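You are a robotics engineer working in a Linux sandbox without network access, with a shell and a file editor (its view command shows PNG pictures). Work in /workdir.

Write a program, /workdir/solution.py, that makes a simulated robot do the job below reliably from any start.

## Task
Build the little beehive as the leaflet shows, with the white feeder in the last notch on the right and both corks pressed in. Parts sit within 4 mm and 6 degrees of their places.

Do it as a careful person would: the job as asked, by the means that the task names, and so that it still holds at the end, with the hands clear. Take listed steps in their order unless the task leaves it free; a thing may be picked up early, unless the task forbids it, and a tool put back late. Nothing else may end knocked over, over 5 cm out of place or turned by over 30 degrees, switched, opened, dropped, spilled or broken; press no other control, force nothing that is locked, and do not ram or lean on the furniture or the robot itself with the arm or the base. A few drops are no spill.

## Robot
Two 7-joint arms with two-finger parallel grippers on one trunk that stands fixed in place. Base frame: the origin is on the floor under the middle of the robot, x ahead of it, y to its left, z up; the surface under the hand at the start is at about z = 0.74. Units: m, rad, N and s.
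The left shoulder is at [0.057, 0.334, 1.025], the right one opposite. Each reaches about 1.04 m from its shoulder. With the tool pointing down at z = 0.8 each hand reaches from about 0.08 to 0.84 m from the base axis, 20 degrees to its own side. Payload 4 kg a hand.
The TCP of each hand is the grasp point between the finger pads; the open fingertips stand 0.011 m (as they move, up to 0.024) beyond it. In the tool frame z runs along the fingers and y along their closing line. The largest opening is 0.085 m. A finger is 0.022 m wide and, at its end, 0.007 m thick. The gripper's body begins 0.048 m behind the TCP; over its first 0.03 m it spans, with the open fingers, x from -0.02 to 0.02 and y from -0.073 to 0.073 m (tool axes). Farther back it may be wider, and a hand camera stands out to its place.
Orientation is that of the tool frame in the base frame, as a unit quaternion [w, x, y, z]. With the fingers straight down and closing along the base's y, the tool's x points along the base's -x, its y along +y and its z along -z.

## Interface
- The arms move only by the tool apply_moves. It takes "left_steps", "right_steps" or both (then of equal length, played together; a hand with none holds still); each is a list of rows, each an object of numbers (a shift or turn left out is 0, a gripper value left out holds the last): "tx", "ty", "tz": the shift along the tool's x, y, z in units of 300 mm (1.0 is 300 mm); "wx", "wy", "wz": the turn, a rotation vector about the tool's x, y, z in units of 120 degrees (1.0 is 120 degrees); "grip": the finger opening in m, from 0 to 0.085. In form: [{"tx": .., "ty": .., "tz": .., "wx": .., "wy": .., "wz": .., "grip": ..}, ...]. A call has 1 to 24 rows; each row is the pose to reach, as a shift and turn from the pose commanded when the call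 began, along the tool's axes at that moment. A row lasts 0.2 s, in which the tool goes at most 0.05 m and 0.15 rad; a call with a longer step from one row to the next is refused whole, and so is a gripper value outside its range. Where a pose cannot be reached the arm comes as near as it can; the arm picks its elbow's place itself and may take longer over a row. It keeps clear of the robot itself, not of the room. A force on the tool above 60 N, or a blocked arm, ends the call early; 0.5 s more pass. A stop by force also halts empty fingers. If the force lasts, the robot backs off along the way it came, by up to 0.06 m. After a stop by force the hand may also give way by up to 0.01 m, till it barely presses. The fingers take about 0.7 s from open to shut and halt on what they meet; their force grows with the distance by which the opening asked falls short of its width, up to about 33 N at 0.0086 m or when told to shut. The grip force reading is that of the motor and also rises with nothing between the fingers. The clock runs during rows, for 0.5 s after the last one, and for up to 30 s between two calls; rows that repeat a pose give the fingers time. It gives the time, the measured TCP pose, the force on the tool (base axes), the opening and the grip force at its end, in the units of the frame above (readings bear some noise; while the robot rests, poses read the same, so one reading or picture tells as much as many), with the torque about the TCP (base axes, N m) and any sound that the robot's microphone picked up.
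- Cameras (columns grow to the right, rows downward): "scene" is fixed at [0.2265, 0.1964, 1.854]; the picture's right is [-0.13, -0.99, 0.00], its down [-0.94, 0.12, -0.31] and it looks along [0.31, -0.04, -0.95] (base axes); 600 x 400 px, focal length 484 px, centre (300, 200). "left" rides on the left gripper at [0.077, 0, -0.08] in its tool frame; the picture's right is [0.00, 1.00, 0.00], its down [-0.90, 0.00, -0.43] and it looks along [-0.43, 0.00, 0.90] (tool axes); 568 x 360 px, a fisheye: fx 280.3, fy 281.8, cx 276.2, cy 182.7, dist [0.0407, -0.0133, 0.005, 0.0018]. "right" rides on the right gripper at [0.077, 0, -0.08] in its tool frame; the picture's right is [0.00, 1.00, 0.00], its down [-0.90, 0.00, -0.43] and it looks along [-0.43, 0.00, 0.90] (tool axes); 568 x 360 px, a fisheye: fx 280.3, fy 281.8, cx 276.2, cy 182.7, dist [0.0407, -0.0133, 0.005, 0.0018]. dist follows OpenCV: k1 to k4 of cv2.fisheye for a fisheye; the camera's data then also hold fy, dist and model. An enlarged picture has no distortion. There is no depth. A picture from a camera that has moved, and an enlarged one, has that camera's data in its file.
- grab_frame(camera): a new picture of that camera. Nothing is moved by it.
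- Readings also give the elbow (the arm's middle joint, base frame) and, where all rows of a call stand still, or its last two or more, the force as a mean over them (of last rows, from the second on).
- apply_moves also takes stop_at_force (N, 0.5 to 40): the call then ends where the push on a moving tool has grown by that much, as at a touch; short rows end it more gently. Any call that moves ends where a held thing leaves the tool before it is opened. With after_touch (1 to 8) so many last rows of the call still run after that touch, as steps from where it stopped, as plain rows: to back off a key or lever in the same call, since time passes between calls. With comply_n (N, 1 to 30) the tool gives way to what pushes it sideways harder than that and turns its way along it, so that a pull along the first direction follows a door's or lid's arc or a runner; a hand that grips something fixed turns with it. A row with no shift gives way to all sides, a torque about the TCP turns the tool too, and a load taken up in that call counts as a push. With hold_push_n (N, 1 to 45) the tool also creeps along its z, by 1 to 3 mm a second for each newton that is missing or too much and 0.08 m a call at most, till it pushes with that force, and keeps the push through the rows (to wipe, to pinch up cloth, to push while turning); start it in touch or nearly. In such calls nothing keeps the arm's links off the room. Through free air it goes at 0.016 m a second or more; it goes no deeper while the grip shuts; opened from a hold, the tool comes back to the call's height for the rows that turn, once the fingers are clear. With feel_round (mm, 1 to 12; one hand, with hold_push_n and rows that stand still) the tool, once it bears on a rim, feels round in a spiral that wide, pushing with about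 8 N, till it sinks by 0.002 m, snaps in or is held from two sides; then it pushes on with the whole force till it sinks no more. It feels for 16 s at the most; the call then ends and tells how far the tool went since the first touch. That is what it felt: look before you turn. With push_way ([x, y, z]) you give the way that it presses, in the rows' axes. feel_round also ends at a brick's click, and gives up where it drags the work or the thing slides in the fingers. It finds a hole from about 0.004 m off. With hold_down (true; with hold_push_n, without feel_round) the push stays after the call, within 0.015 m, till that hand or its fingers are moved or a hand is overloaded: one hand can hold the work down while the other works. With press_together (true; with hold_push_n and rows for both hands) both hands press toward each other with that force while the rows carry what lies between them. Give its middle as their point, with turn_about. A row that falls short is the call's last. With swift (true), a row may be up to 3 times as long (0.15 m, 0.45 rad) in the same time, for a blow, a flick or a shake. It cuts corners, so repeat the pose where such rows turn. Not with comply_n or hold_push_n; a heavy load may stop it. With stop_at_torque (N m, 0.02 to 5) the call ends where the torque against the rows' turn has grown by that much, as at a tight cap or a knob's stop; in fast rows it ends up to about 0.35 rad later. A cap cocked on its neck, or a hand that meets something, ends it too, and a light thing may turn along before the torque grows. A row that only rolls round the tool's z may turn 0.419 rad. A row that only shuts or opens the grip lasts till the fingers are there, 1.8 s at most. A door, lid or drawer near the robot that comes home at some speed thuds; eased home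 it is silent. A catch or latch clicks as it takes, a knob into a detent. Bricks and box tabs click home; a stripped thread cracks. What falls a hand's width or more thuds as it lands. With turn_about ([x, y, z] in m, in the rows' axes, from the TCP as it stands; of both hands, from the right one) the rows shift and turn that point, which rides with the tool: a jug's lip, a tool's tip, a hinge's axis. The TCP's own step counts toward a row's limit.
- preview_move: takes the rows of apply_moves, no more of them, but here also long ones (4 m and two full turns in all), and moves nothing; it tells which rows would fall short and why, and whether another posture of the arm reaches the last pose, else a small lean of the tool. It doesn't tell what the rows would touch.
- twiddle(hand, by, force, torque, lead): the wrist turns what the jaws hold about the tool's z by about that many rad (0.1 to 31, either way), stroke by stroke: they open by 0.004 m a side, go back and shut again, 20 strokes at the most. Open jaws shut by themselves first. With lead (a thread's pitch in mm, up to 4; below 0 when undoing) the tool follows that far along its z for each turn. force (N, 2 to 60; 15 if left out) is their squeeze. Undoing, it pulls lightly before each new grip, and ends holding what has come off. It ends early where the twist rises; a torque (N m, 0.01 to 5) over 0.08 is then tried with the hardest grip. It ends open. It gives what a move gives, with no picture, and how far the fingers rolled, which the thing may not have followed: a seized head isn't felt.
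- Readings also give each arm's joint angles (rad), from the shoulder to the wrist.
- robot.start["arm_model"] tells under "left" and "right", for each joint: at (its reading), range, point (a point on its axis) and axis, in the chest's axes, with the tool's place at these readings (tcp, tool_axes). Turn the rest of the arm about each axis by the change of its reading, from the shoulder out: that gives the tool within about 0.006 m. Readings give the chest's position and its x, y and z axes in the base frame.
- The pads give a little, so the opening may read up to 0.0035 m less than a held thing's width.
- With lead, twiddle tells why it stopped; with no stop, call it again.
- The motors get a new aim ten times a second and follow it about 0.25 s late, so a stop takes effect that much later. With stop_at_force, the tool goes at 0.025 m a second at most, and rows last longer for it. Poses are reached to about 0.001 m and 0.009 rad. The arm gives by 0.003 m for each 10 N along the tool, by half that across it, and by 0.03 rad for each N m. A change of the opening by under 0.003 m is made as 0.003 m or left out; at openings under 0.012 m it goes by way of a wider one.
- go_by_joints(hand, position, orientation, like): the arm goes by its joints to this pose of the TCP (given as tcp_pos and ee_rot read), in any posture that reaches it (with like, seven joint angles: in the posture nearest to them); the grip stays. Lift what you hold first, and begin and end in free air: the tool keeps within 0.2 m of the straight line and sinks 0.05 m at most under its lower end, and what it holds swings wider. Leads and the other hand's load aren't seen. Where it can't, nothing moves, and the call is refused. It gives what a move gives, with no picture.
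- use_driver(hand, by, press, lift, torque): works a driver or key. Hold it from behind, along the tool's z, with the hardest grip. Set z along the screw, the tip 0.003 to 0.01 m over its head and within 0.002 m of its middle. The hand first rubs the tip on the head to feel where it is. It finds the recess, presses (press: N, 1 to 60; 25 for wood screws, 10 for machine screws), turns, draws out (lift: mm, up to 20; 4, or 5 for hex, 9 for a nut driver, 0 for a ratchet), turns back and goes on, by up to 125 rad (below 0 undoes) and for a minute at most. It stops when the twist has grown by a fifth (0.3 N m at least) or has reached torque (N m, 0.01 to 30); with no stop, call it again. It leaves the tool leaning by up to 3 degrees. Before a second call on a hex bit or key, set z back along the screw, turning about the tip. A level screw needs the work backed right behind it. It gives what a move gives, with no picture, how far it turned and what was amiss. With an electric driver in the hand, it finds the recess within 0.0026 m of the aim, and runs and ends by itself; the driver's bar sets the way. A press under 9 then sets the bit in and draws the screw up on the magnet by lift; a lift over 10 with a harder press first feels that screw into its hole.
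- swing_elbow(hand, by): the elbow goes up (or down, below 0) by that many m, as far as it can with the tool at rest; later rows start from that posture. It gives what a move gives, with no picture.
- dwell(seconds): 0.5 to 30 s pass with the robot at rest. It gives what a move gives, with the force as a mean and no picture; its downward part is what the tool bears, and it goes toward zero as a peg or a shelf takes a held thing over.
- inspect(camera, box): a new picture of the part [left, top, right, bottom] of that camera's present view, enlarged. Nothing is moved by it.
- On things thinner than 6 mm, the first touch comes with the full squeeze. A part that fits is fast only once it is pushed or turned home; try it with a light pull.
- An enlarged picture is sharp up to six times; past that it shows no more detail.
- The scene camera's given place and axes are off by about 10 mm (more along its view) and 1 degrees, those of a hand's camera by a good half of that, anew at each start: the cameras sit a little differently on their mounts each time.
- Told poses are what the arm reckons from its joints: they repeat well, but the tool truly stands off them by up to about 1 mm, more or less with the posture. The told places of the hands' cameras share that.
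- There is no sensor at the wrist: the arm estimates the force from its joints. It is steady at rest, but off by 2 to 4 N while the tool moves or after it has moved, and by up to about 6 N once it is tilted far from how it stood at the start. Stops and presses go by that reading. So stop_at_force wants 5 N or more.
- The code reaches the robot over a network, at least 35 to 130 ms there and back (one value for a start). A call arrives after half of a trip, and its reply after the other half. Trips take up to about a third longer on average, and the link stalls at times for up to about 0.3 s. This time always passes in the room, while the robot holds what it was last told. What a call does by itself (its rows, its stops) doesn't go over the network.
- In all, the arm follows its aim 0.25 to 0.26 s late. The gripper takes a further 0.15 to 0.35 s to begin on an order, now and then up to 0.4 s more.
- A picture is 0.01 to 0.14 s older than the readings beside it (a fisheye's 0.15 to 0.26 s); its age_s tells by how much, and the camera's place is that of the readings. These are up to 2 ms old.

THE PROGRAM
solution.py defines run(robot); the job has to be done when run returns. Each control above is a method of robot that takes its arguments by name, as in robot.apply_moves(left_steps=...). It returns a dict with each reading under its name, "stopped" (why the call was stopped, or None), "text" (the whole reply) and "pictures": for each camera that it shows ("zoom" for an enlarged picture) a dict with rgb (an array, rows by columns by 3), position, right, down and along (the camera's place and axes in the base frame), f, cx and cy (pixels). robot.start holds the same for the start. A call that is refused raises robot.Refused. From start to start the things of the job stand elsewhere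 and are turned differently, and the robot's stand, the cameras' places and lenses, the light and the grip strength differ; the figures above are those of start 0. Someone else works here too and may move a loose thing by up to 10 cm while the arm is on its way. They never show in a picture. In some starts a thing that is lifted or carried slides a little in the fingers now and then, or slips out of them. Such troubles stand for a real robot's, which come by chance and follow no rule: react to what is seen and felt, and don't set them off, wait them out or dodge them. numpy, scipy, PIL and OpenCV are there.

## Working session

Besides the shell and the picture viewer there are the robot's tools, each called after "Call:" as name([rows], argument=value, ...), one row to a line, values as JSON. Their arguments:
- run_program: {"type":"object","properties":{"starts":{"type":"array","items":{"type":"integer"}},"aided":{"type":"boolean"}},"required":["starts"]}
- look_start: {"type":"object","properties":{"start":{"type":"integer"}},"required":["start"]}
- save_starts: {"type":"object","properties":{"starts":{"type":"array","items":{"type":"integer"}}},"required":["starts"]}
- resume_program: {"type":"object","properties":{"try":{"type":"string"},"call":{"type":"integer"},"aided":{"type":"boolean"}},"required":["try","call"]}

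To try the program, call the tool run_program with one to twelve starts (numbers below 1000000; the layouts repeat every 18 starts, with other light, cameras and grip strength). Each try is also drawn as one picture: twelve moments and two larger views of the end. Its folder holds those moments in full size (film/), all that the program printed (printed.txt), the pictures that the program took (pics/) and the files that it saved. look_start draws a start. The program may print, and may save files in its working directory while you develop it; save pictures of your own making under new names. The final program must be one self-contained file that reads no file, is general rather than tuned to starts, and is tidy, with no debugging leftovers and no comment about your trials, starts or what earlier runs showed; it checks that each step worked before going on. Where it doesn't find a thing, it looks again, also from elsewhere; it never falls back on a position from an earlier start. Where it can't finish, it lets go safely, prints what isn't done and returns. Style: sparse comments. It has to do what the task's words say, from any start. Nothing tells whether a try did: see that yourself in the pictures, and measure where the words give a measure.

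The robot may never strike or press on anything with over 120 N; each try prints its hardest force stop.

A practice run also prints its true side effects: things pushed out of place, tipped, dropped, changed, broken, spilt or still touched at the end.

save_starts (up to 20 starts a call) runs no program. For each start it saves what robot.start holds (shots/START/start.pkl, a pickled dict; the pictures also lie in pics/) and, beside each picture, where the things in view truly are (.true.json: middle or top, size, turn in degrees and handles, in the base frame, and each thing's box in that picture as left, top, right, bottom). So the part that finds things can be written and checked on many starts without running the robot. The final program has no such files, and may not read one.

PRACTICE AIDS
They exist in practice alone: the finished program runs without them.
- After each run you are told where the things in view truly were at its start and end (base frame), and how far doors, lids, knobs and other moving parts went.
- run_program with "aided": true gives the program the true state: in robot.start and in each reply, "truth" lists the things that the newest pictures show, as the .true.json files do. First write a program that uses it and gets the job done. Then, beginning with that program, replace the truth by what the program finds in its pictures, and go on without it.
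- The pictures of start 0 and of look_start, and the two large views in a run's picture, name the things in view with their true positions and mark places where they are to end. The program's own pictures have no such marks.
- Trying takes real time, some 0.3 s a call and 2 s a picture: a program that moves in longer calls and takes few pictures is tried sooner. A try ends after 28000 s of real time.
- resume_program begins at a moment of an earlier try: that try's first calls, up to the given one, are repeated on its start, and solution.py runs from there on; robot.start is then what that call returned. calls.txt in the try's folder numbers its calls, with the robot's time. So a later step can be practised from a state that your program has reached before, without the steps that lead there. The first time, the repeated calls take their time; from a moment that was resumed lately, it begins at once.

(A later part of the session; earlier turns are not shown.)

```bash
cd /workdir && cat src/a_base.py src/b2_kit.py src/f_bench.py
```

```text
"""Builds the little beehive: finds the parts by fitting their shapes to pictures and sets them in one by one."""
import contextlib
import itertools
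import time
from collections import Counter, namedtuple
from functools import cached_property, lru_cache

import cv2
import numpy as np
from numpy.linalg import inv
from scipy import ndimage
from scipy.optimize import least_squares, linear_sum_assignment
from scipy.spatial import cKDTree
from scipy.spatial.transform import Rotation

MM = 0.001
PI = np.pi
TABLE = 0.74
HANDS = ("left", "right")
EX, EY, EZ = np.eye(3)


# ---------------------------------------------------------------- poses

def pose(p=(0, 0, 0), R=None):
    T = np.eye(4)
    T[:3, 3] = p
    if R is not None:
        T[:3, :3] = R
    return T


def rot(v):
    return cv2.Rodrigues(np.asarray(v, float))[0]


def rotvec(R):
    return Rotation.from_matrix(R[:3, :3]).as_rotvec()


def at(x=0.0, y=0.0, z=0.0, yaw=0.0):
    """A pose given in millimetres."""
    return pose(np.array([x, y, z]) * MM, rot(EZ * yaw))


def turn(v):
    return pose(R=rot(v))


def apply(T, points):
    return points @ T[:3, :3].T + T[:3, 3]


def shifted(T, d):
    return pose(T[:3, 3] + d, T[:3, :3])


def nudged(T, step, pivot):
    R = rot(step[3:])
    return pose(R @ (T[:3, 3] - pivot) + pivot + step[:3], R @ T[:3, :3])


def norm(v):
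    return float(np.linalg.norm(v))


def unit(v):
    return v / (np.linalg.norm(v, axis=-1, keepdims=True) + 1e-12)


def gap(A, B):
    return norm(A[:3, 3] - B[:3, 3]), norm(rotvec(A[:3, :3].T @ B[:3, :3]))


def apart(A, B, far, angle):
    return bool(np.any(np.greater(gap(A, B), (far, angle))))


def yaw_of(T):
    return np.arctan2(T[1, 0], T[0, 0])


def levelled(T):
    return pose([*T[:2, 3], TABLE], rot(EZ * yaw_of(T)))


def along_line(a, b):
    """A pose at one point with its z axis toward another."""
    z = unit(b - a)
    x = unit(np.cross(EY + 0.01 * EX, z))
    return pose(a, np.c_[x, np.cross(z, x), z])


def thin(rows, count):
    return rows if len(rows) <= count else rows[np.random.default_rng(0).permutation(len(rows))[:count]]


def segment_distance(p, a, b):
    t = np.clip((p - a) @ (b - a) / ((b - a) @ (b - a) + 1e-12), 0, 1)
    return np.linalg.norm(p - a - t[..., None] * (b - a), axis=-1)


CORNERS = ((1, 1), (-1, 1), (-1, -1), (1, -1))
NOTCHES = (-70, -42, -14, 14, 42, 70)
DECK, RIDGE = 26, 156
STRIP_SOCKETS, STRIP_SLOT = (-120, -58, 4, 66), 124


def kit():
    teeth = [(around(x, 6.8), 7, (90, 101)) for x in NOTCHES]
    sockets = [(around(97 * a, 8.35), around(68 * b, 8.35), (11, 27)) for a, b in CORNERS]
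    grooves = [((-16, -8), (-3.5, 9.5), 200), ((-3.5, 9.5), (-16, -8), 200)]
    slots = [(99, around(y, 6.9), (6, 40)) for y in (-75, -25, 25, 75)]

    def hanger(colour, holes=()):
        ends = [((6 * a, 12 * a), (64 * b, 78 * b), 20) for a, b in CORNERS]
        return block(colour, 11, 77, (-9, 0), [*ends, *holes]) + block(colour, 5.9, 15.8, (0, 16.5))

    def disc(r, z):
        return [box for a in (0.3, PI / 4, PI / 2 - 0.3) for box in block(WOOD, r * np.cos(a), r * np.sin(a), z)]
    return {
        "floor": Shape(block(WOOD, 118, 89, (0, DECK), [(56, 36, (20.5, 27)), (46, 26.5, 30), *sockets])
                       + block(YELLOW, 46, (-125, -89), (10, 18))),
        "screen": Shape(block(WHITE, 54.9, 35, (0, 3.9)) + block(WHITE, 21.1, 5.5, (3.9, 16.8)), pitch=2),
        "post": Shape(block(WOOD, 15, 15, (0, 120), grooves) + block(WOOD, 8, 8, (-14, 0)), pitch=2),
        "side": Shape(block(GREEN, 59.4, 6, (0, 100)), pitch=2),
        "back": Shape(block(GREEN, 88.4, 6, (0, 100), teeth)),
        "front": Shape(block(YELLOW, 88.4, 6, (0, 100), [*teeth, (16, 7, (4, 16))])
                       + block(YELLOW | WOOD | WHITE, 29, (-12, -6), (4, 33.5), [(18, 20, 40), (23.2, 10, 40)])),
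        "gate": Shape(block(RED, 22.5, (-3, 0), (0, 68), [(around(x, 3.5), 9, (5.5, 14.4)) for x in (-11, 0, 11)])
                      + block(RED, 8.95, (-17.3, -3), (51.5, 67.5)), pitch=1.5),
        "frame": Shape(hanger(WOOD) + block(WOOD, 7.7, 50, (-80, -9), [(9, 44, (-74, 0))])
                       + block(YELLOW, 2, 44, (-74, -9))),
        "feeder": Shape(hanger(WHITE, [(6.8, (20 * s, 43 * s), 30) for s in (1, -1)]) + block(WHITE, 10.5, 50, (-80, -9))),
        "roof": Shape(block(GREEN, 122, 93, (0, 34), [(114, 85, 24)]) + block(WOOD, 40, 8, (34, 54.5)),
                      rings=[(70 * s, 34 * s, 34, 10.3) for s in (1, -1)]),
        "cork": Shape(disc(8.6, (0, 2)) + disc(9.6, (2, 9.3)) + disc(14.8, (9.3, 20)) + disc(12.8, (20, 22)), pitch=2,
                      rings=[(0, 0, 0, 8.8), (0, 0, 9.4, 15), (0, 0, 20.2, 15)],
                      drums=[(4, 9.8), (7, 10), (11, 15), (14.7, 15), (18.4, 15)]),
        "strip": Shape(block(WOOD, 145, 30, (0, 30), [*((around(x, 8.7), 8.7, (15, 31)) for x in STRIP_SOCKETS),
                                                      (around(STRIP_SLOT, 2.1), 23.2, (8, 31))])),
        "rack": Shape(block(WOOD, 55, 96, (0, 30), [(35, 99, 40), *slots]) + block(WOOD, 35, 58, (0, 6), [(40, 42, 9)])),
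        "stand": Shape(block(WOOD, 125, 76, (0, 90), [(130, 66, (10, 99))])),
    }


SHAPES = kit()


def fingertip(opening):
    """How far the fingertips stand beyond the TCP."""
    return np.sqrt(0.05715 ** 2 - (opening / 2 - 0.005) ** 2) - 0.0322


@lru_cache(None)
def hand_shape(opening_mm, camera):
    half, tip = opening_mm / 2, fingertip(opening_mm * MM) / MM
    boxes = block(OTHER, 20, 43, (-100, -47)) + block(OTHER, 38, 38, (-300, -100))
    if camera:
        boxes += (block(OTHER, (-56, 96), 16, (-120, -80), [((-34, 60), 20, (-100, 0))])
                  + block(OTHER, (38, 80), 45, (-165, -132)) + block(OTHER, 50, 50, (-360, -250)))
    for s in (1, -1):
        boxes += (block(OTHER, 11, (s * half, s * (half + 7)), (tip - 38, tip - 2))
                  + block(OTHER, 9, (s * half, s * (half + 7)), (tip - 2, tip))
                  + block(OTHER, 7.5, (s * (half + 7), s * (half + 13)), (tip - 38, tip - 6))
                  + block(OTHER, 18, (s * half, s * (half + 16)), (-50, tip - 38))
                  + block(OTHER, 15, (s * (half + 16), s * (half + 34)), (tip - 56, tip - 41))
                  + block(OTHER, 15, (s * (half + 16), s * (0.66 * half + 47)), (tip - 72, tip - 56))
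                  + block(OTHER, 15, (s * 40, s * (0.27 * half + 62)), (-95, tip - 72)))
    shape = Shape(boxes, pitch=0)
    skin, slack = [], []
    for lo, hi in zip(shape.lo, shape.hi):
        pitch, extra = (0.006, 0) if hi[2] > -0.01 else (0.011, 0.002) if hi[2] > -0.09 else (0.02, 0.008)
        grid = np.stack(np.meshgrid(*[np.linspace(l, h, int((h - l) / pitch) + 2) for l, h in zip(lo, hi)]), -1)
        skin.append(grid[((grid == lo) | (grid == hi)).any(-1)])
        slack += [extra] * len(skin[-1])
    shape.skin, shape.slack = np.vstack(skin), np.array(slack)
    return shape


def hand_at(T, opening, camera=True):
    return Body("hand", T, hand_shape(round(opening / MM), camera))


# ---------------------------------------------------------------- the bench

LOOKOUTS = {"left": ((0.2, 0.62), (0.5, 0.62), (0.74, 0.52), (0.76, 0.28), (0.52, 0.4), (0.33, 0.36), (0.22, 0.12),
                     (0.42, 0.08), (0.62, 0.12)),
            "right": ((0.28, -0.54), (0.56, -0.5), (0.46, -0.3), (0.28, -0.16), (0.66, -0.14))}
TABLE_TOP = Body("table", pose(EZ * TABLE), Shape(block(OTHER, (-300, 1300), 1000, (-100, 0)), pitch=0))
OPEN = 0.085


class Bench:
    """The two arms, and what their cameras have shown of the things on the table."""

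    def __init__(self, robot):
        readings = dict(robot.start)
        self.arms = [Arm(robot, readings, name) for name in HANDS]
        self.things, self.hive, self.spots, self.recounted = [], [], [], False
        self.clutter = TABLE_TOP.put(pose(EZ * (TABLE + 0.16)))

    def other(self, arm):
        return self.arms[arm is self.arms[0]]

    def loose(self, kind):
        return [b for b in self.things if b.kind == kind and b not in self.hive]

    def without(self, *bodies):
        return [b for b in self.things if b not in bodies]

    def robot_parts(self, arm):
        other = self.other(arm)
        return [arm.column, other.column, *other.bodies(other.rest)]

    def park(self, arm):
        if np.abs(arm.joints - arm.rest)[:6].max() > 0.45:
            arm.travel(arm.forward(arm.rest)[0], [TABLE_TOP, self.clutter, *self.things])

    def go(self, arm, T, part=None):
        self.park(self.other(arm))
        load = part and part.put(inv(arm.pose) @ part.T)
        arm.travel(T, [TABLE_TOP, self.clutter, *self.robot_parts(arm), *self.without(part)], load)

    def look(self, arm):
        return arm.look(self.other(arm).bodies(self.other(arm).joints))

    def look_from(self, arm, spots):
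        views = []
        for spot in spots:
            eye = np.array([*spot, 1.2])
            R = arm.facing(eye, 0.35)
            T = pose(eye - R @ LENS, R)
            if arm.solve(T) is not None and room(hand_at(T, OPEN), [self.clutter, *self.robot_parts(arm)]) > 0.04:
                self.go(arm, T)
                views.append(self.look(arm))
        return views

    def rolled_views(self, arm, floor):
        R = arm.facing(floor[:3, 3], 0.25)
        q = arm.solve(pose(floor[:3, 3] - 0.25 * R[:, 2], R))
        views = []
        for q[6] in (2.1, 0.7, -0.7, -2.1):
            self.go(arm, arm.forward(q)[0])
            views.append(self.look(arm))
        return views

    def survey(self):
        """Calibrates both cameras on the floor and finds everything on the table."""
        views, floor = [], None
        for arm in self.arms:
            for shift in ((0, 0), (0.04, -0.06), (-0.03, 0.06)):
                own = self.look_from(arm, np.add(LOOKOUTS[arm.name], shift))
                arm.camera.balance([v.rgb for v in own])
                floor = find_floor(own) if floor is None else floor
                rolled = [] if floor is None else self.rolled_views(arm, floor)
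                floor = calibrate(arm.camera, rolled, own, floor) if rolled else None
                keep("camera", arm.name, arm.camera.mount, arm.camera.cast, floor)  # DEV
                if floor is not None:
                    break
            else:
                raise Trouble("the floor was not found")
            views += own + rolled
        search_all(views, self.things)
        self.hive = self.loose("floor")
        if self.missing():
            views = self.recount(views=views)
        self.clutter, self.spots = survey_ground(views, self.things)
        keep("ground", list(zip(self.clutter.shape.lo, self.clutter.shape.hi, self.clutter.shape.colours)), self.spots)  # DEV

    def missing(self):
        return [kind for kind, count in COUNTS.items() if sum(b.kind == kind for b in self.things) < count]

    def forget_absent(self, views):
        """Drops the loose things that the pictures show not to be where they were."""
        gone = [b for b in self.without(*self.hive) if absent(b, views, self.without(b))]
        note("absent", [b.kind for b in gone]) if gone else None  # DEV
        self.things = self.without(*gone)
        return gone

    def find_hive(self, views):
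        if not self.hive:
            return
        whole, rest = joined(self.hive), self.without(*self.hive)
        if absent(whole, views, rest) or len(best_views(whole, views, rest, 3)) == 3:
            found = [whole] if settle(whole, views, rest).quality > SEEN else search("floor", 1, views, rest, whole.shape)
            if found:
                carry(self.hive, found[0].T)

    def audit(self, views):
        """Strikes parts that have been knocked out of their places off the hive's list."""
        for part in self.hive[1:]:
            others = self.without(part)
            shown = best_views(part, views, others, 3)
            if len(shown) < 3 or quality(part, shown, others) > SEEN:
                continue
            seen = settle(part.put(part.T), views, others, 1.5, True)
            note("audit", part.kind, quality(part, shown, others), seen.quality, gap(seen.T, part.T))  # DEV
            if seen.quality > SURE and apart(seen.T, part.T, 0.0035, 0.07) and not clashes(seen, others):
                part.T = seen.T
                self.hive.remove(part)
            elif part.kind in ("post", "cork") and absent(part, shown, others):
                self.hive.remove(part)
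                self.things.remove(part)

    def measure_hive(self, arm, tool):
        """Measures the hive with an empty hand, for a part that will hide it."""
        self.go(arm, backed(tool, 0.04))
        whole = joined(self.hive)
        if settle(whole, [self.look(arm)], self.without(*self.hive), 0.3).quality < SEEN - 0.1:
            self.recount(whole.middle)
            raise Trouble("the hive is not where it was")
        note("hive", whole.quality, *shown(whole.T, self.hive[0].T))  # DEV
        carry(self.hive, whole.T)

    def find_anew(self, part, near=None, *poses):
        self.things, self.hive = self.without(part), [b for b in self.hive if b is not part]
        self.recount(part.middle if near is None else near, hints=[part, *map(part.put, poses)])

    def recount(self, near=None, views=(), hints=()):
        """Looks anew for what has moved or is missing: round a point first, then from all over."""
        rounds = [[(arm, np.add(LOOKOUTS[arm.name], shift)) for arm in self.arms] for shift in ((0.04, 0.07), (-0.04, -0.07))]
        if near is not None:
            ring = near[:2] + np.array([(-0.16, 0), (-0.03, 0.14), (0.1, 0.02), (-0.03, -0.14), (-0.02, 0)])
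            rounds.insert(0, [(self.arms[int(near[1] < -0.05)], ring)])
        views, self.recounted = list(views), True
        for arm, spots in itertools.chain(*rounds):
            views += self.look_from(arm, spots)
            self.forget_absent(views)
            self.find_hive(views)
            search_all(views, self.things, self.hive, hints)
            self.hive = self.hive or self.loose("floor")
            if not self.missing():
                self.audit(views)
            note("recount", self.missing())  # DEV
            keep("scene", [(b.kind, b.T) for b in self.things])  # DEV
            if not self.missing():
                break
        return views
```

```bash
cd /workdir && cat src/h_build.py
```

```text
# ---------------------------------------------------------------- carrying a part

IN_HAND, ON_TABLE = (0.0005, 0.0005, 0.0015, 0.005, 0.004, 0.005), (0.002, 0.002, 0.0008, 0.002, 0.002, 0.01)
SLIDES = [k * np.array([0.003, 0, 0.004, 0, 0.06, 0]) for k in (1, 2.5, 4)]
NUDGES = np.array([(0, 0), (0, 0), (0, 1), (1, 0), (-1, 0), (0, -1), (1, 2), (-1, -2)])


def sideways(part, T):
    """How far the part's underside lies beside where it would at that pose."""
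    shape = part.shape
    corners = shape.middle + shape.half * np.array([(a, b, -1) for a, b in CORNERS])
    return np.linalg.norm((apply(T, corners) - apply(part.T, corners))[:, :2], axis=1).max()


def plumb_in(tool):
    """The way, in the tool's axes, in which its weight would slide a part between the pads."""
    return unit(tool[2, :3] * [-1, 0, -1])


def lowest_tip(R):
    """From the TCP to where the closed fingertips first touch a level face."""
    return R[:3, :3] @ [-np.clip(0.06 * R[2, 0], -0.009, 0.009), 0, fingertip(0)]


def refit(belief, views, others, shifts=(), spreads=(), enough=0.7):
    """Fits one body to pictures; if that is poor, shifted starts and ever wider searches compete, at a handicap."""
    body, start, trials = belief.body, belief.body.T, []

    def attempt(T, handicap, spread=None):
        body.T = T
        if spread is not None:
            polish(body, views, others, spread, belief.axes, belief.pivot, 6, int(2e5 * spread[0]))
        doubt = belief.doubt if spread is None else np.maximum(belief.doubt, 0.2 * np.array(spread))
        fit([Belief(body, doubt, belief.axes, belief.pivot) if trials else belief], views, others, (2, 1.5, 1, 0.7, 0.7))
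        trials.append((evidence(body, views, others), handicap, body.T))
        marks, _, body.T = max(trials, key=lambda t: (t[0] - 0.3).sum() / (len(trials[0][0]) + 8) - t[1])
        body.quality = marks.sum() / (len(marks) + 8)
    attempt(start, 0)
    for shift in shifts if body.quality < 0.85 else ():
        attempt(shifted(start, shift), 0.1)
    for spread in spreads:
        if body.quality < enough:
            attempt(start, 0.14 if shifts else 0.05, spread)


class Carry:
    """One job: a part is taken, brought over its place, let in and released."""

    def __init__(self, bench, job):
        self.bench, self.job = bench, job
        self.arm, self.part, self.grasp = job.arm, job.part, job.grasp
        self.origin, self.taken, self.held, self.plumb = None, None, None, None
        self.side_views, self.bumped = [], False

    def spot(self, wide):
        """Looks at the part where it stands."""
        view, others = self.bench.look(self.arm), self.bench.without(self.part)
        seen = self.part.put(self.part.T)
        refit(Belief(seen, wide * np.array([0.002, 0.002, 0.001, 0.015, 0.015, 0.04])), [view], others)
        for free in (False, True):
            if seen.quality < SURE + 0.06 or wide == 1 and not free:
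                trial = settle(self.part.put(self.part.T), [view], others, wide, free)
                if trial.quality > seen.quality + (0.05 if gap(trial.T, seen.T)[1] < 1 or self.part.kind == "cork" else -0.03):
                    seen = trial
        if self.side_views and seen.quality > CLOSE:
            both = seen.put(seen.T)
            fit([Belief(both, (0.003, 0.003, 0.002, 0.03, 0.03, 0.04))], [view, *self.side_views], others)
            note("stereo", round(quality(both, [view], others), 2), round(quality(both, self.side_views, others), 2), *shown(both.T, seen.T))  # DEV
            if quality(both, [view], others) > seen.quality - 0.15 and quality(both, self.side_views, others) > SEEN:
                seen.T = both.T
        note("spot", self.part.kind, round(seen.quality, 2), *shown(seen.T, self.part.T))  # DEV
        keep("scene", [(b.kind, b.T) for b in [seen, *others]])  # DEV
        if seen.quality < CLOSE:
            raise Lost(f"the {self.part.kind} is not where it was")
        self.part.T = seen.T
        return view

    def look_aside(self, hover):
        """Takes a picture with the wrist rolled, since one alone tells little of a thin or tilted part's distance."""
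        obstacles = [TABLE_TOP, self.bench.clutter, *self.bench.things, *self.bench.robot_parts(self.arm)]
        points, options = apply(self.part.T, thin(self.part.shape.face, 60)), []
        for roll in (1.5, -1.5, 1.1, -1.1, 0.7, -0.7):
            T = backed(hover, 0.01) @ turn(EZ * roll)
            q = self.arm.solve(T)
            if q is not None and abs(q - self.arm.solve(hover))[6] < 2 and room(hand_at(T, OPEN), obstacles) > 0.025:
                hidden = [b.shape.hides(apply(inv(b.T) @ T, LENS), apply(inv(b.T), points)) for b in self.bench.without(self.part)]
                options.append((np.any(hidden, axis=0).mean() - 0.3 * abs(roll), T))
        if options:
            self.bench.go(self.arm, min(options, key=lambda option: option[0])[1])
            self.side_views = [self.bench.look(self.arm)]

    def approach(self):
        """Hovers over the part; tells whether a close look bears out the plan."""
        before = self.part.T
        hover = backed(before @ self.grasp.T, HOVER)
        if self.part.kind == "gate" or before[2, 2] < 0.97:
            self.look_aside(hover)
        self.bench.go(self.arm, hover)
        view, trusted, self.bench.recounted = self.spot(1.0), self.bench.recounted, False
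        if not trusted and self.bench.forget_absent([view]):
            self.bench.recount(self.part.middle)
            return False
        return self.still_fits(before)

    def still_fits(self, before):
        found = holds(self.bench, self.part.kind, self.part.T, lift_of(self.part), self.bench.without(self.part),
                      [(self.arm, self.grasp)])
        for hold in found.values():
            self.job = self.job._replace(take=hold.opening)
        return bool(found) and gap(before, self.part.T)[1] < 0.4

    def take(self):
        arm, part = self.arm, self.part
        arm.grip(self.job.take)
        for far in (0.04, 0.034, 0.012, 0):
            aim = backed(part.T @ self.grasp.T, far)
            if not arm.feel(aim, pace=0.005 if far else 0.002) and gap(arm.pose, aim)[0] > 3 * MM:
                raise Trouble(f"the fingers met something beside the {part.kind}")
            if far == 0.04:
                before = part.T
                self.spot(0.4)
                if apart(before, part.T, 0.002, 0.03) and not self.still_fits(before):
                    raise Trouble(f"the {part.kind} lies otherwise than it seemed")
        arm.grip(0)
        if abs(arm.opening - self.grasp.width) > (11 * MM if self.grasp.rough else min(3.5 * MM, 0.7 * self.grasp.width)):
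            raise Trouble(f"the fingers did not close on the {part.kind}")
        error = inv(arm.pose) @ part.T @ self.grasp.T
        self.taken = self.held = pose(error[:3, 3] * [1, 0, 1], rot(rotvec(error) * EY)) @ inv(self.grasp.T)
        part.T, part.quality, self.plumb = arm.pose @ self.held, 0.7 * (part.kind != "gate"), plumb_in(arm.pose)
        self.origin = Place(TABLE_TOP, inv(TABLE_TOP.T) @ part.T, lift_of(part) / MM - 20)
        top = shifted(arm.pose, lift_of(part) * EZ)
        if not (arm.feel(top, force=12) or arm.feel(top, force=12)):
            raise Trouble(f"the {part.kind} does not come free")

    def check_grip(self):
        if self.arm.opening < 0.5 * self.grasp.width:
            raise Slipped(f"the {self.part.kind} slipped out")
        self.part.T = self.arm.pose @ self.held

    def sight(self, place, wide=False):
        """Measures the held part, which may have slid, and its place in one picture."""
        self.check_grip()
        bench, part, tool = self.bench, self.part, self.arm.pose
        views = [bench.look(self.arm)]
        pads = apply(tool, (fingertip(self.grasp.width) - 0.008) * EZ)
        before = part.T, place.aim()  # DEV
        ways = [self.plumb, plumb_in(tool)][:1 + (norm(self.plumb - plumb_in(tool)) > 0.15)]
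        drops = [far * MM * tool[:3, :3] @ way for way in ways for far in (3, 6, 9, 12, 15, 18, 22)]
        axes = tool[:3, :3] @ np.c_[np.cross(EY, self.plumb), EY, self.plumb]
        doubt = np.array(IN_HAND) * ([3, 1, 1, 1, 6, 1] if self.bumped else [1, 1, 1, 1, 3, 1] if self.side_views else 1)
        refit(Belief(part, doubt, axes, pads, tool @ self.taken), views, bench.without(part), drops, SLIDES,
              0.75 if self.bumped else max(CLOSE, part.quality - 0.15))
        self.held = inv(tool) @ part.T
        if apart(self.held, self.taken, 0.003, 0.04) or self.bumped:
            note("SLID", part.kind, *shown(self.held @ self.grasp.T, self.taken @ self.grasp.T))  # DEV
            self.taken, self.bumped = self.held, False
        group = bench.hive if place.host in bench.hive else [place.host]
        if place.host is not TABLE_TOP and part.kind != "roof":
            whole = joined(group)
            refit(Belief(whole, ON_TABLE, pivot=place.aim()[:3, 3], T=levelled(whole.T)), views, bench.without(*group),
                  spreads=[(0.004, 0.004, 0, 0, 0, 0.02)] * wide)
            note("   host", round(whole.quality, 2), *shown(whole.T @ inv(group[0].T) @ before[1], before[1]))  # DEV
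            if wide and whole.quality < CLOSE - 0.05:
                raise Trouble(f"the {place.host.kind} is not where it was")
            carry(group, whole.T)
            if place.host is not group[0]:
                refit(Belief(place.host, (0.001, 0.001, 0.0002, 0.003, 0.001, 0.005), pivot=place.aim()[:3, 3]), views,
                      bench.without(place.host))
        note("   held", round(part.quality, 2), *shown(part.T, before[0]), "off", *shown(part.T, place.aim()))  # DEV
        keep("scene", [(b.kind, b.T) for b in bench.things])  # DEV
        keep("held", part.kind, self.held, self.taken, self.grasp.width)  # DEV

    def tool_at(self, place, offset):
        return place.aim(offset) @ inv(self.held)

    def line_up(self, place, stops):
        for k, stop in enumerate(stops):
            for attempt in range(4):
                if (k or attempt) and not self.arm.feel(self.tool_at(place, stop), pace=0.004):
                    return False
                self.sight(place, wide=k == 0)
                if sideways(self.part, place.aim(stop)) < (0.6 if k == len(stops) - 1 else 1.5 if k else 3) * MM:
                    break
        return True

    def let_in(self, place, nudge):
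        """Lowers the part from just above its mouth; tells whether it came down to its seat."""
        def lower(level, pace, force=TOUCH):
            free = self.arm.feel(self.tool_at(place, place.stops[-1] * level / top + nudge), pace=pace, force=force)
            self.check_grip()
            return free
        top, slack = place.stops[-1, 2], {"screen": 0.003, "cork": 0.005}.get(self.part.kind, 0.004)
        for k, level in enumerate(np.linspace(top - 0.011, 0.005, int(top / 0.04) + 2) if top > 0.02 else ()):
            before = self.held
            if not lower(level, 0.005 if k else 0.0015):
                return False
            self.sight(place)
            if apart(before, self.held, 0.005, 0.06):
                return False
        for force in (TOUCH, TOUCH + 5):
            lower(-0.0035 if self.part.kind == "gate" else -0.008, 0.0015, force)
            note("   down", self.height(place) / MM)  # DEV
            if self.height(place) < slack:
                self.sight(place)
                return self.height(place) < slack + MM and gap(self.part.T, place.aim())[1] < 0.1
        return False

    def height(self, place):
        return self.part.T[2, 3] - place.aim()[2, 3]

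    def bring(self, place):
        self.check_grip()
        self.bench.go(self.arm, self.tool_at(place, place.stops[0]), self.part)
        if self.grasp.rough:
            self.arm.feel(self.tool_at(place, -0.005 * EZ), pace=0.002)
            return
        for nudge in NUDGES @ place.local[:3, :2].T * [MM, MM, 0]:
            if self.line_up(place, place.stops + nudge) and self.let_in(place, nudge):
                return
            self.check_grip()
            note("RETRY", self.part.kind, self.height(place))  # DEV
            self.bumped = True
            self.arm.feel(shifted(self.arm.pose, (place.stops[0, 2] - self.height(place)) * EZ), force=15)
        raise Trouble(f"the {self.part.kind} does not go in")

    def release(self, opening):
        self.held = None
        if self.arm.force[2] > TOUCH:
            # An arm that still presses would sink as the fingers open.
            self.arm.move(self.arm.pose)
        self.arm.grip(opening)
        if self.arm.opening > opening + 2.5 * MM:
            self.arm.grip(self.arm.opening + 5 * MM)
        if room(hand_at(self.arm.pose, OPEN), [TABLE_TOP, *self.bench.things]) < 0.05:
            clear = backed(self.arm.pose, HOVER)
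            self.arm.feel(backed(self.arm.pose, 0.03), force=10)
            self.arm.move(clear)
        self.arm.grip(OPEN)

    def check_seat(self):
        """Looks where the released part stayed, and which way round."""
        part, aim = self.part, self.part.T
        view, others = self.bench.look(self.arm), self.bench.without(part)
        trials = [part.put(T) for T in (look_alikes(part.put(aim))[:4] if part.kind in ("post", "front") else [aim])]
        for trial in trials:
            refit(Belief(trial, (0.002, 0.002, 0.002, 0.01, 0.01, 0.02)), [view], others,
                  spreads=[(0.004, 0.004, 0.004, 0.04, 0.04, 0.04)] * 2 * (trial is trials[0]), enough=0.75)
        seen = max(trials, key=lambda t: (evidence(t, [view], others) - 0.4).sum() + 8 * (t is trials[0]))
        note("SITS", part.kind, round(gap(seen.T, aim)[0] / MM, 1), round(seen.quality, 2), self.arm.readings["clock"], *shown(seen.T, aim))  # DEV
        keep("scene", [(b.kind, b.T) for b in [seen, *others]])  # DEV
        if seen.quality < SEEN:
            raise Lost(f"the {part.kind} is not seen in its place")
        part.T = seen.T

    def run(self):
        place = self.job.place
        self.take()
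        self.bring(place)
        self.release(self.job.leave)
        self.part.T = place.rest(self.part.kind)
        if place.host in self.bench.hive:
            self.check_seat()

    def holding(self):
        return self.held is not None and self.arm.opening > 0.5 * self.grasp.width

    def abandon(self):
        """Sets a held part back where it came from, and frees the hand."""
        with contextlib.suppress(Trouble):
            if self.holding():
                self.bring(self.origin)
                self.release(self.job.take)
        with contextlib.suppress(Trouble):
            if self.holding():
                self.arm.feel(shifted(self.arm.pose, (TABLE - self.arm.pose[2, 3]) * EZ))
                self.part.T = self.arm.pose @ self.held
        if self.arm.opening < OPEN - 0.003:
            self.release(self.job.take)


# ---------------------------------------------------------------- the whole job

def perform(bench, job):
    """Tries a job; tells whether it went without trouble."""
    note("JOB", job.part.kind, job.part.middle, "to", job.place.host.kind, job.arm.name, round(job.cost, 1), job.grasp.width,  # DEV
         np.degrees(np.arccos([-0.999999 * (T @ job.grasp.T)[2, 2] for T in (job.part.T, job.place.aim())])).round())  # DEV
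    carrying = Carry(bench, job)
    try:
        if job.part.kind == "roof":
            bench.measure_hive(job.arm, job.place.aim(job.place.stops[0]) @ job.grasp.T)
        if not carrying.approach():
            return False
        carrying.run()
        return True
    except Trouble as trouble:
        note("TROUBLE", trouble)  # DEV
        if isinstance(trouble, Lost):
            last = job.arm.pose[:3, 3] if isinstance(trouble, Slipped) else job.part.middle
            carrying.release(job.take)
            bench.find_anew(job.part, last, job.place.rest(job.part.kind))
        else:
            carrying.abandon()
            job.grasp.cost += 0.4
            bench.find_anew(job.part)
            if carrying.origin:
                bench.recount(job.place.aim()[:3, 3])
        return False


def push_clear(bench, part):
    """Pushes a part with the closed fingertips toward where the fingers can get round it."""
    others, options = [bench.clutter, *bench.without(part)], []
    faces, now = apply(part.T, part.shape.face) - part.middle, min(room(part, others), MM)
    for way, far in itertools.product((R[0] for R in spins(12)), (0.015, 0.03, 0.06, 0.1)):
        free = min(room(part.put(shifted(part.T, d * way)), others) for d in np.arange(0.01, far + 0.015, 0.01))
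        if free < now - 0.5 * MM or np.linalg.norm((bench.spots - part.middle - far * way)[:, :2], axis=1).min() > 0.06:
            continue
        after = least_cost(holds(bench, part.kind, shifted(part.T, far * way), lift_of(part), others))
        behind, stroke = np.r_[part.middle[:2], TABLE] + ((faces @ way).min() - 0.017) * way, (far + 0.01) * way
        if clearance(behind[None], np.zeros(1), bench.hive[:1]) < 0.005:
            behind[2] += DECK * MM
        if behind[2] > part.middle[2] + faces[:, 2].max() - 2.5 * MM:
            continue
        for arm, roll in itertools.product(bench.arms, spins(12)):
            for tilt in (0, 0.3, 0.6):
                R = arm.facing(behind, tilt) @ roll
                T = pose(behind - lowest_tip(R), R)
                path = [shifted(T, d + 0.006 * EZ) for d in (0.06 * EZ, 0, stroke / 2, stroke, stroke + 0.06 * EZ)]
                if all(arm.solve(P) is not None for P in path) and room(hand_at(T, 0), [part]) > 2 * MM:
                    margin = min(room(hand_at(P, 0), others, 0.012) for P in path)
                    if margin > 3 * MM:
                        options.append((min(after, 10) + tilt + 0.01 / margin + 5 * far - 40 * free, arm, T, stroke))
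                        break
    if not options:
        raise Trouble(f"no way was found to take the {part.kind}")
    _, arm, T, stroke = min(options, key=lambda option: option[0])
    note("DRAG", stroke)  # DEV
    arm.grip(0)
    bench.go(arm, shifted(T, 0.06 * EZ))
    if arm.feel(shifted(T, 0.006 * EZ)):
        arm.feel(shifted(T, -0.008 * EZ), pace=0.001)
        arm.move(shifted(arm.pose, MM * EZ))
        arm.feel(shifted(arm.commanded, stroke))
        arm.move(shifted(arm.pose, -0.1 * stroke))
    arm.move(shifted(arm.pose, 0.06 * EZ))
    arm.grip(OPEN)


def outlook(bench, kind, T):
    """What will stand on the table when a kind's turn comes, with the floor at that pose, and the kind's slots."""
    hive = [Body("floor", T)]
    for earlier in itertools.takewhile(kind.__ne__, SLOTS):
        hive += [Body(earlier, slot[0].aim()) for slot in empty_slots(earlier, hive)]
    gone = {kind, *(b.kind for b in hive)}
    return hive + [b for b in bench.things if b.kind not in gone], empty_slots(kind, hive)


def in_reach(bench, T, spare):
    """Whether the arms can fill all slots of a hive that stands at that pose, or a little farther off."""
    for kind in ("gate", "back", "front", "side", *HANGERS, "roof"):
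        later, slots = outlook(bench, kind, shifted(T, spare * EX))
        among = None
        for part in bench.loose(kind)[:1] * (kind != "gate"):
            among = holds(bench, kind, part.T, lift_of(part), later) or None
        if not all(any(least_cost(reach(bench, kind, place, later, among)) < 8 for place in slot) for slot in slots):
            return False
    return True


def draw_near(bench):
    """Sets the floor a little nearer if a slot of the hive would be out of reach."""
    for _ in range(3):
        floor = bench.hive[0]
        if in_reach(bench, floor.T, 0.002):
            return
        others = bench.without(floor)
        takes, job = holds(bench, "floor", floor.T, lift_of(floor), others), None
        moves = itertools.product((0.015, 0.03, 0.044, 0.07, 0.1), (0, 0.5, -0.5, 1, -1, 1.5, -1.5), (0, 0.2, -0.2, 0.45, -0.45))
        for far, heading, angle in sorted(moves, key=lambda move: move[0] + 0.05 * abs(move[2])):
            T = nudged(levelled(floor.T), np.r_[-far * rot(EZ * heading)[0], EZ * angle], floor.T[:3, 3])
            if room(floor.put(T), others) > 0.008 and in_reach(bench, T, 0.012):
                place = Place(TABLE_TOP, inv(TABLE_TOP.T) @ T, 2)
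                job = cheapest(pair_up(floor, takes, place, reach(bench, "floor", place, others, takes)))
                if job:
                    break
        if not job:
            return
        if perform(bench, job):
            bench.find_anew(floor)
        if not bench.hive:
            raise Trouble("the floor was not found")


def clear_early(bench, kind):
    """Moves small parts aside if the growing hive would shut them in, or if they rest on the walls."""
    for _ in range(4):
        (later, slots), jobs = outlook(bench, kind, bench.hive[0].T), []
        for part in bench.loose(kind):
            now, then = (holds(bench, kind, part.T, lift_of(part), things) for things in (bench.without(part), later))
            if least_cost(then) > least_cost(now) + 0.5 or room(part, [b for b in bench.things if b.kind in WALLS]) < 2 * MM:
                jobs.append(detour(bench, part, now, [reach(bench, kind, place, later) for place in slots[0]], later))
        if not any(jobs):
            return
        perform(bench, cheapest(jobs))


def tick_off(bench, kind):
    """Counts the parts that were seen in their slots as built in; gives the slots that are still empty."""
    for part, place in itertools.product(bench.loose(kind), itertools.chain(*empty_slots(kind, bench.hive))):
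        aim = place.rest(kind)
        if kind == "cork":
            aim = pose(aim[:3, 3], rot(EZ * yaw_of(part.T)))
        if part not in bench.hive and not apart(part.T, aim, 0.007 if kind == "cork" else 0.0035, 0.09):
            part.T = aim
            bench.hive.append(part)
    return empty_slots(kind, bench.hive)


def assemble(bench):
    """Fills the first empty slot in the leaflet's order, again and again."""
    tries, stuck = Counter(), False
    while True:
        kind, slots = next(((kind, slots) for kind in SLOTS for slots in [tick_off(bench, kind)] if slots), (None, None))
        if not slots:
            return
        tries[kind] += 1
        if tries[kind] > 10 + 4 * COUNTS[kind]:
            raise Trouble(f"too many tries with the {kind}")
        if not bench.loose(kind):
            bench.recount()
            if not bench.loose(kind):
                raise Trouble(f"a {kind} was not found")
            continue
        job = plan(bench, bench.loose(kind), slots[:1] if kind == "frame" else slots)
        if job:
            perform(bench, job)
        else:
            if stuck:
                push_clear(bench, bench.loose(kind)[0])
            bench.find_anew(bench.loose(kind)[0])
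        stuck = not job


def press(bench, cork):
    """Presses a cork with the closed fingertips until it snaps home, or sinks no further."""
    others = bench.without(cork)
    found = holds(bench, "cork", cork.T, 0.04, others)
    if not found:
        raise Trouble("a cork is out of reach")
    arm, grasp = min(found, key=lambda key: found[key].cost + 10 * key[1].T[2, 2])
    for force in (32, 32, 40, 40):
        hover = backed(cork.T @ grasp.T, HOVER)
        bench.go(arm, hover)
        seen = settle(cork.put(cork.T), [bench.look(arm)], others, 0.6)
        if seen.quality < CLOSE:
            bench.recount(cork.middle)
            continue
        top = pose(np.r_[seen.T[:2, 3], cork.T[2, 3] + 0.022] - lowest_tip(hover), hover[:3, :3])
        arm.grip(0)
        arm.move(shifted(top, 0.016 * EZ))
        firm = not arm.feel(shifted(top, -0.03 * EZ), pace=0.002, force=force)
        snapped, proud = "snap" in arm.heard, arm.pose[2, 3] - top[2, 3]
        note("pressed", firm, snapped, (arm.pose[:3, 3] - top[:3, 3]) / MM)  # DEV
        arm.move(shifted(top, 0.016 * EZ), hover)
        arm.grip(OPEN)
        if snapped or firm and force == 40 and proud < 3 * MM:
            return
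    raise Trouble("a cork is not pressed home")


def run(robot):
    bench, problem = Bench(robot), None
    try:
        bench.survey()
        note("FOUND", *(f"{b.kind} {b.quality:.2f}" for b in bench.things if b.quality < 0.66), bench.missing())  # DEV
        keep("scene", [(b.kind, b.T) for b in bench.things])  # DEV
        draw_near(bench)
        for kind in ("gate", "cork"):
            clear_early(bench, kind)
        assemble(bench)
        for cork in bench.hive[:-3:-1]:
            press(bench, cork)
    except Trouble as trouble:
        problem = trouble
    for arm in bench.arms:
        with contextlib.suppress(Trouble):
            bench.park(arm)
    left = [f"{n} x {kind}" for kind in SLOTS for n in [COUNTS[kind] - sum(b.kind == kind for b in bench.hive)] if n]
    print(f"Stopped: {problem}. Not done: {', '.join([*left, 'pressing the corks'])}." if problem else "The hive is built.")
```

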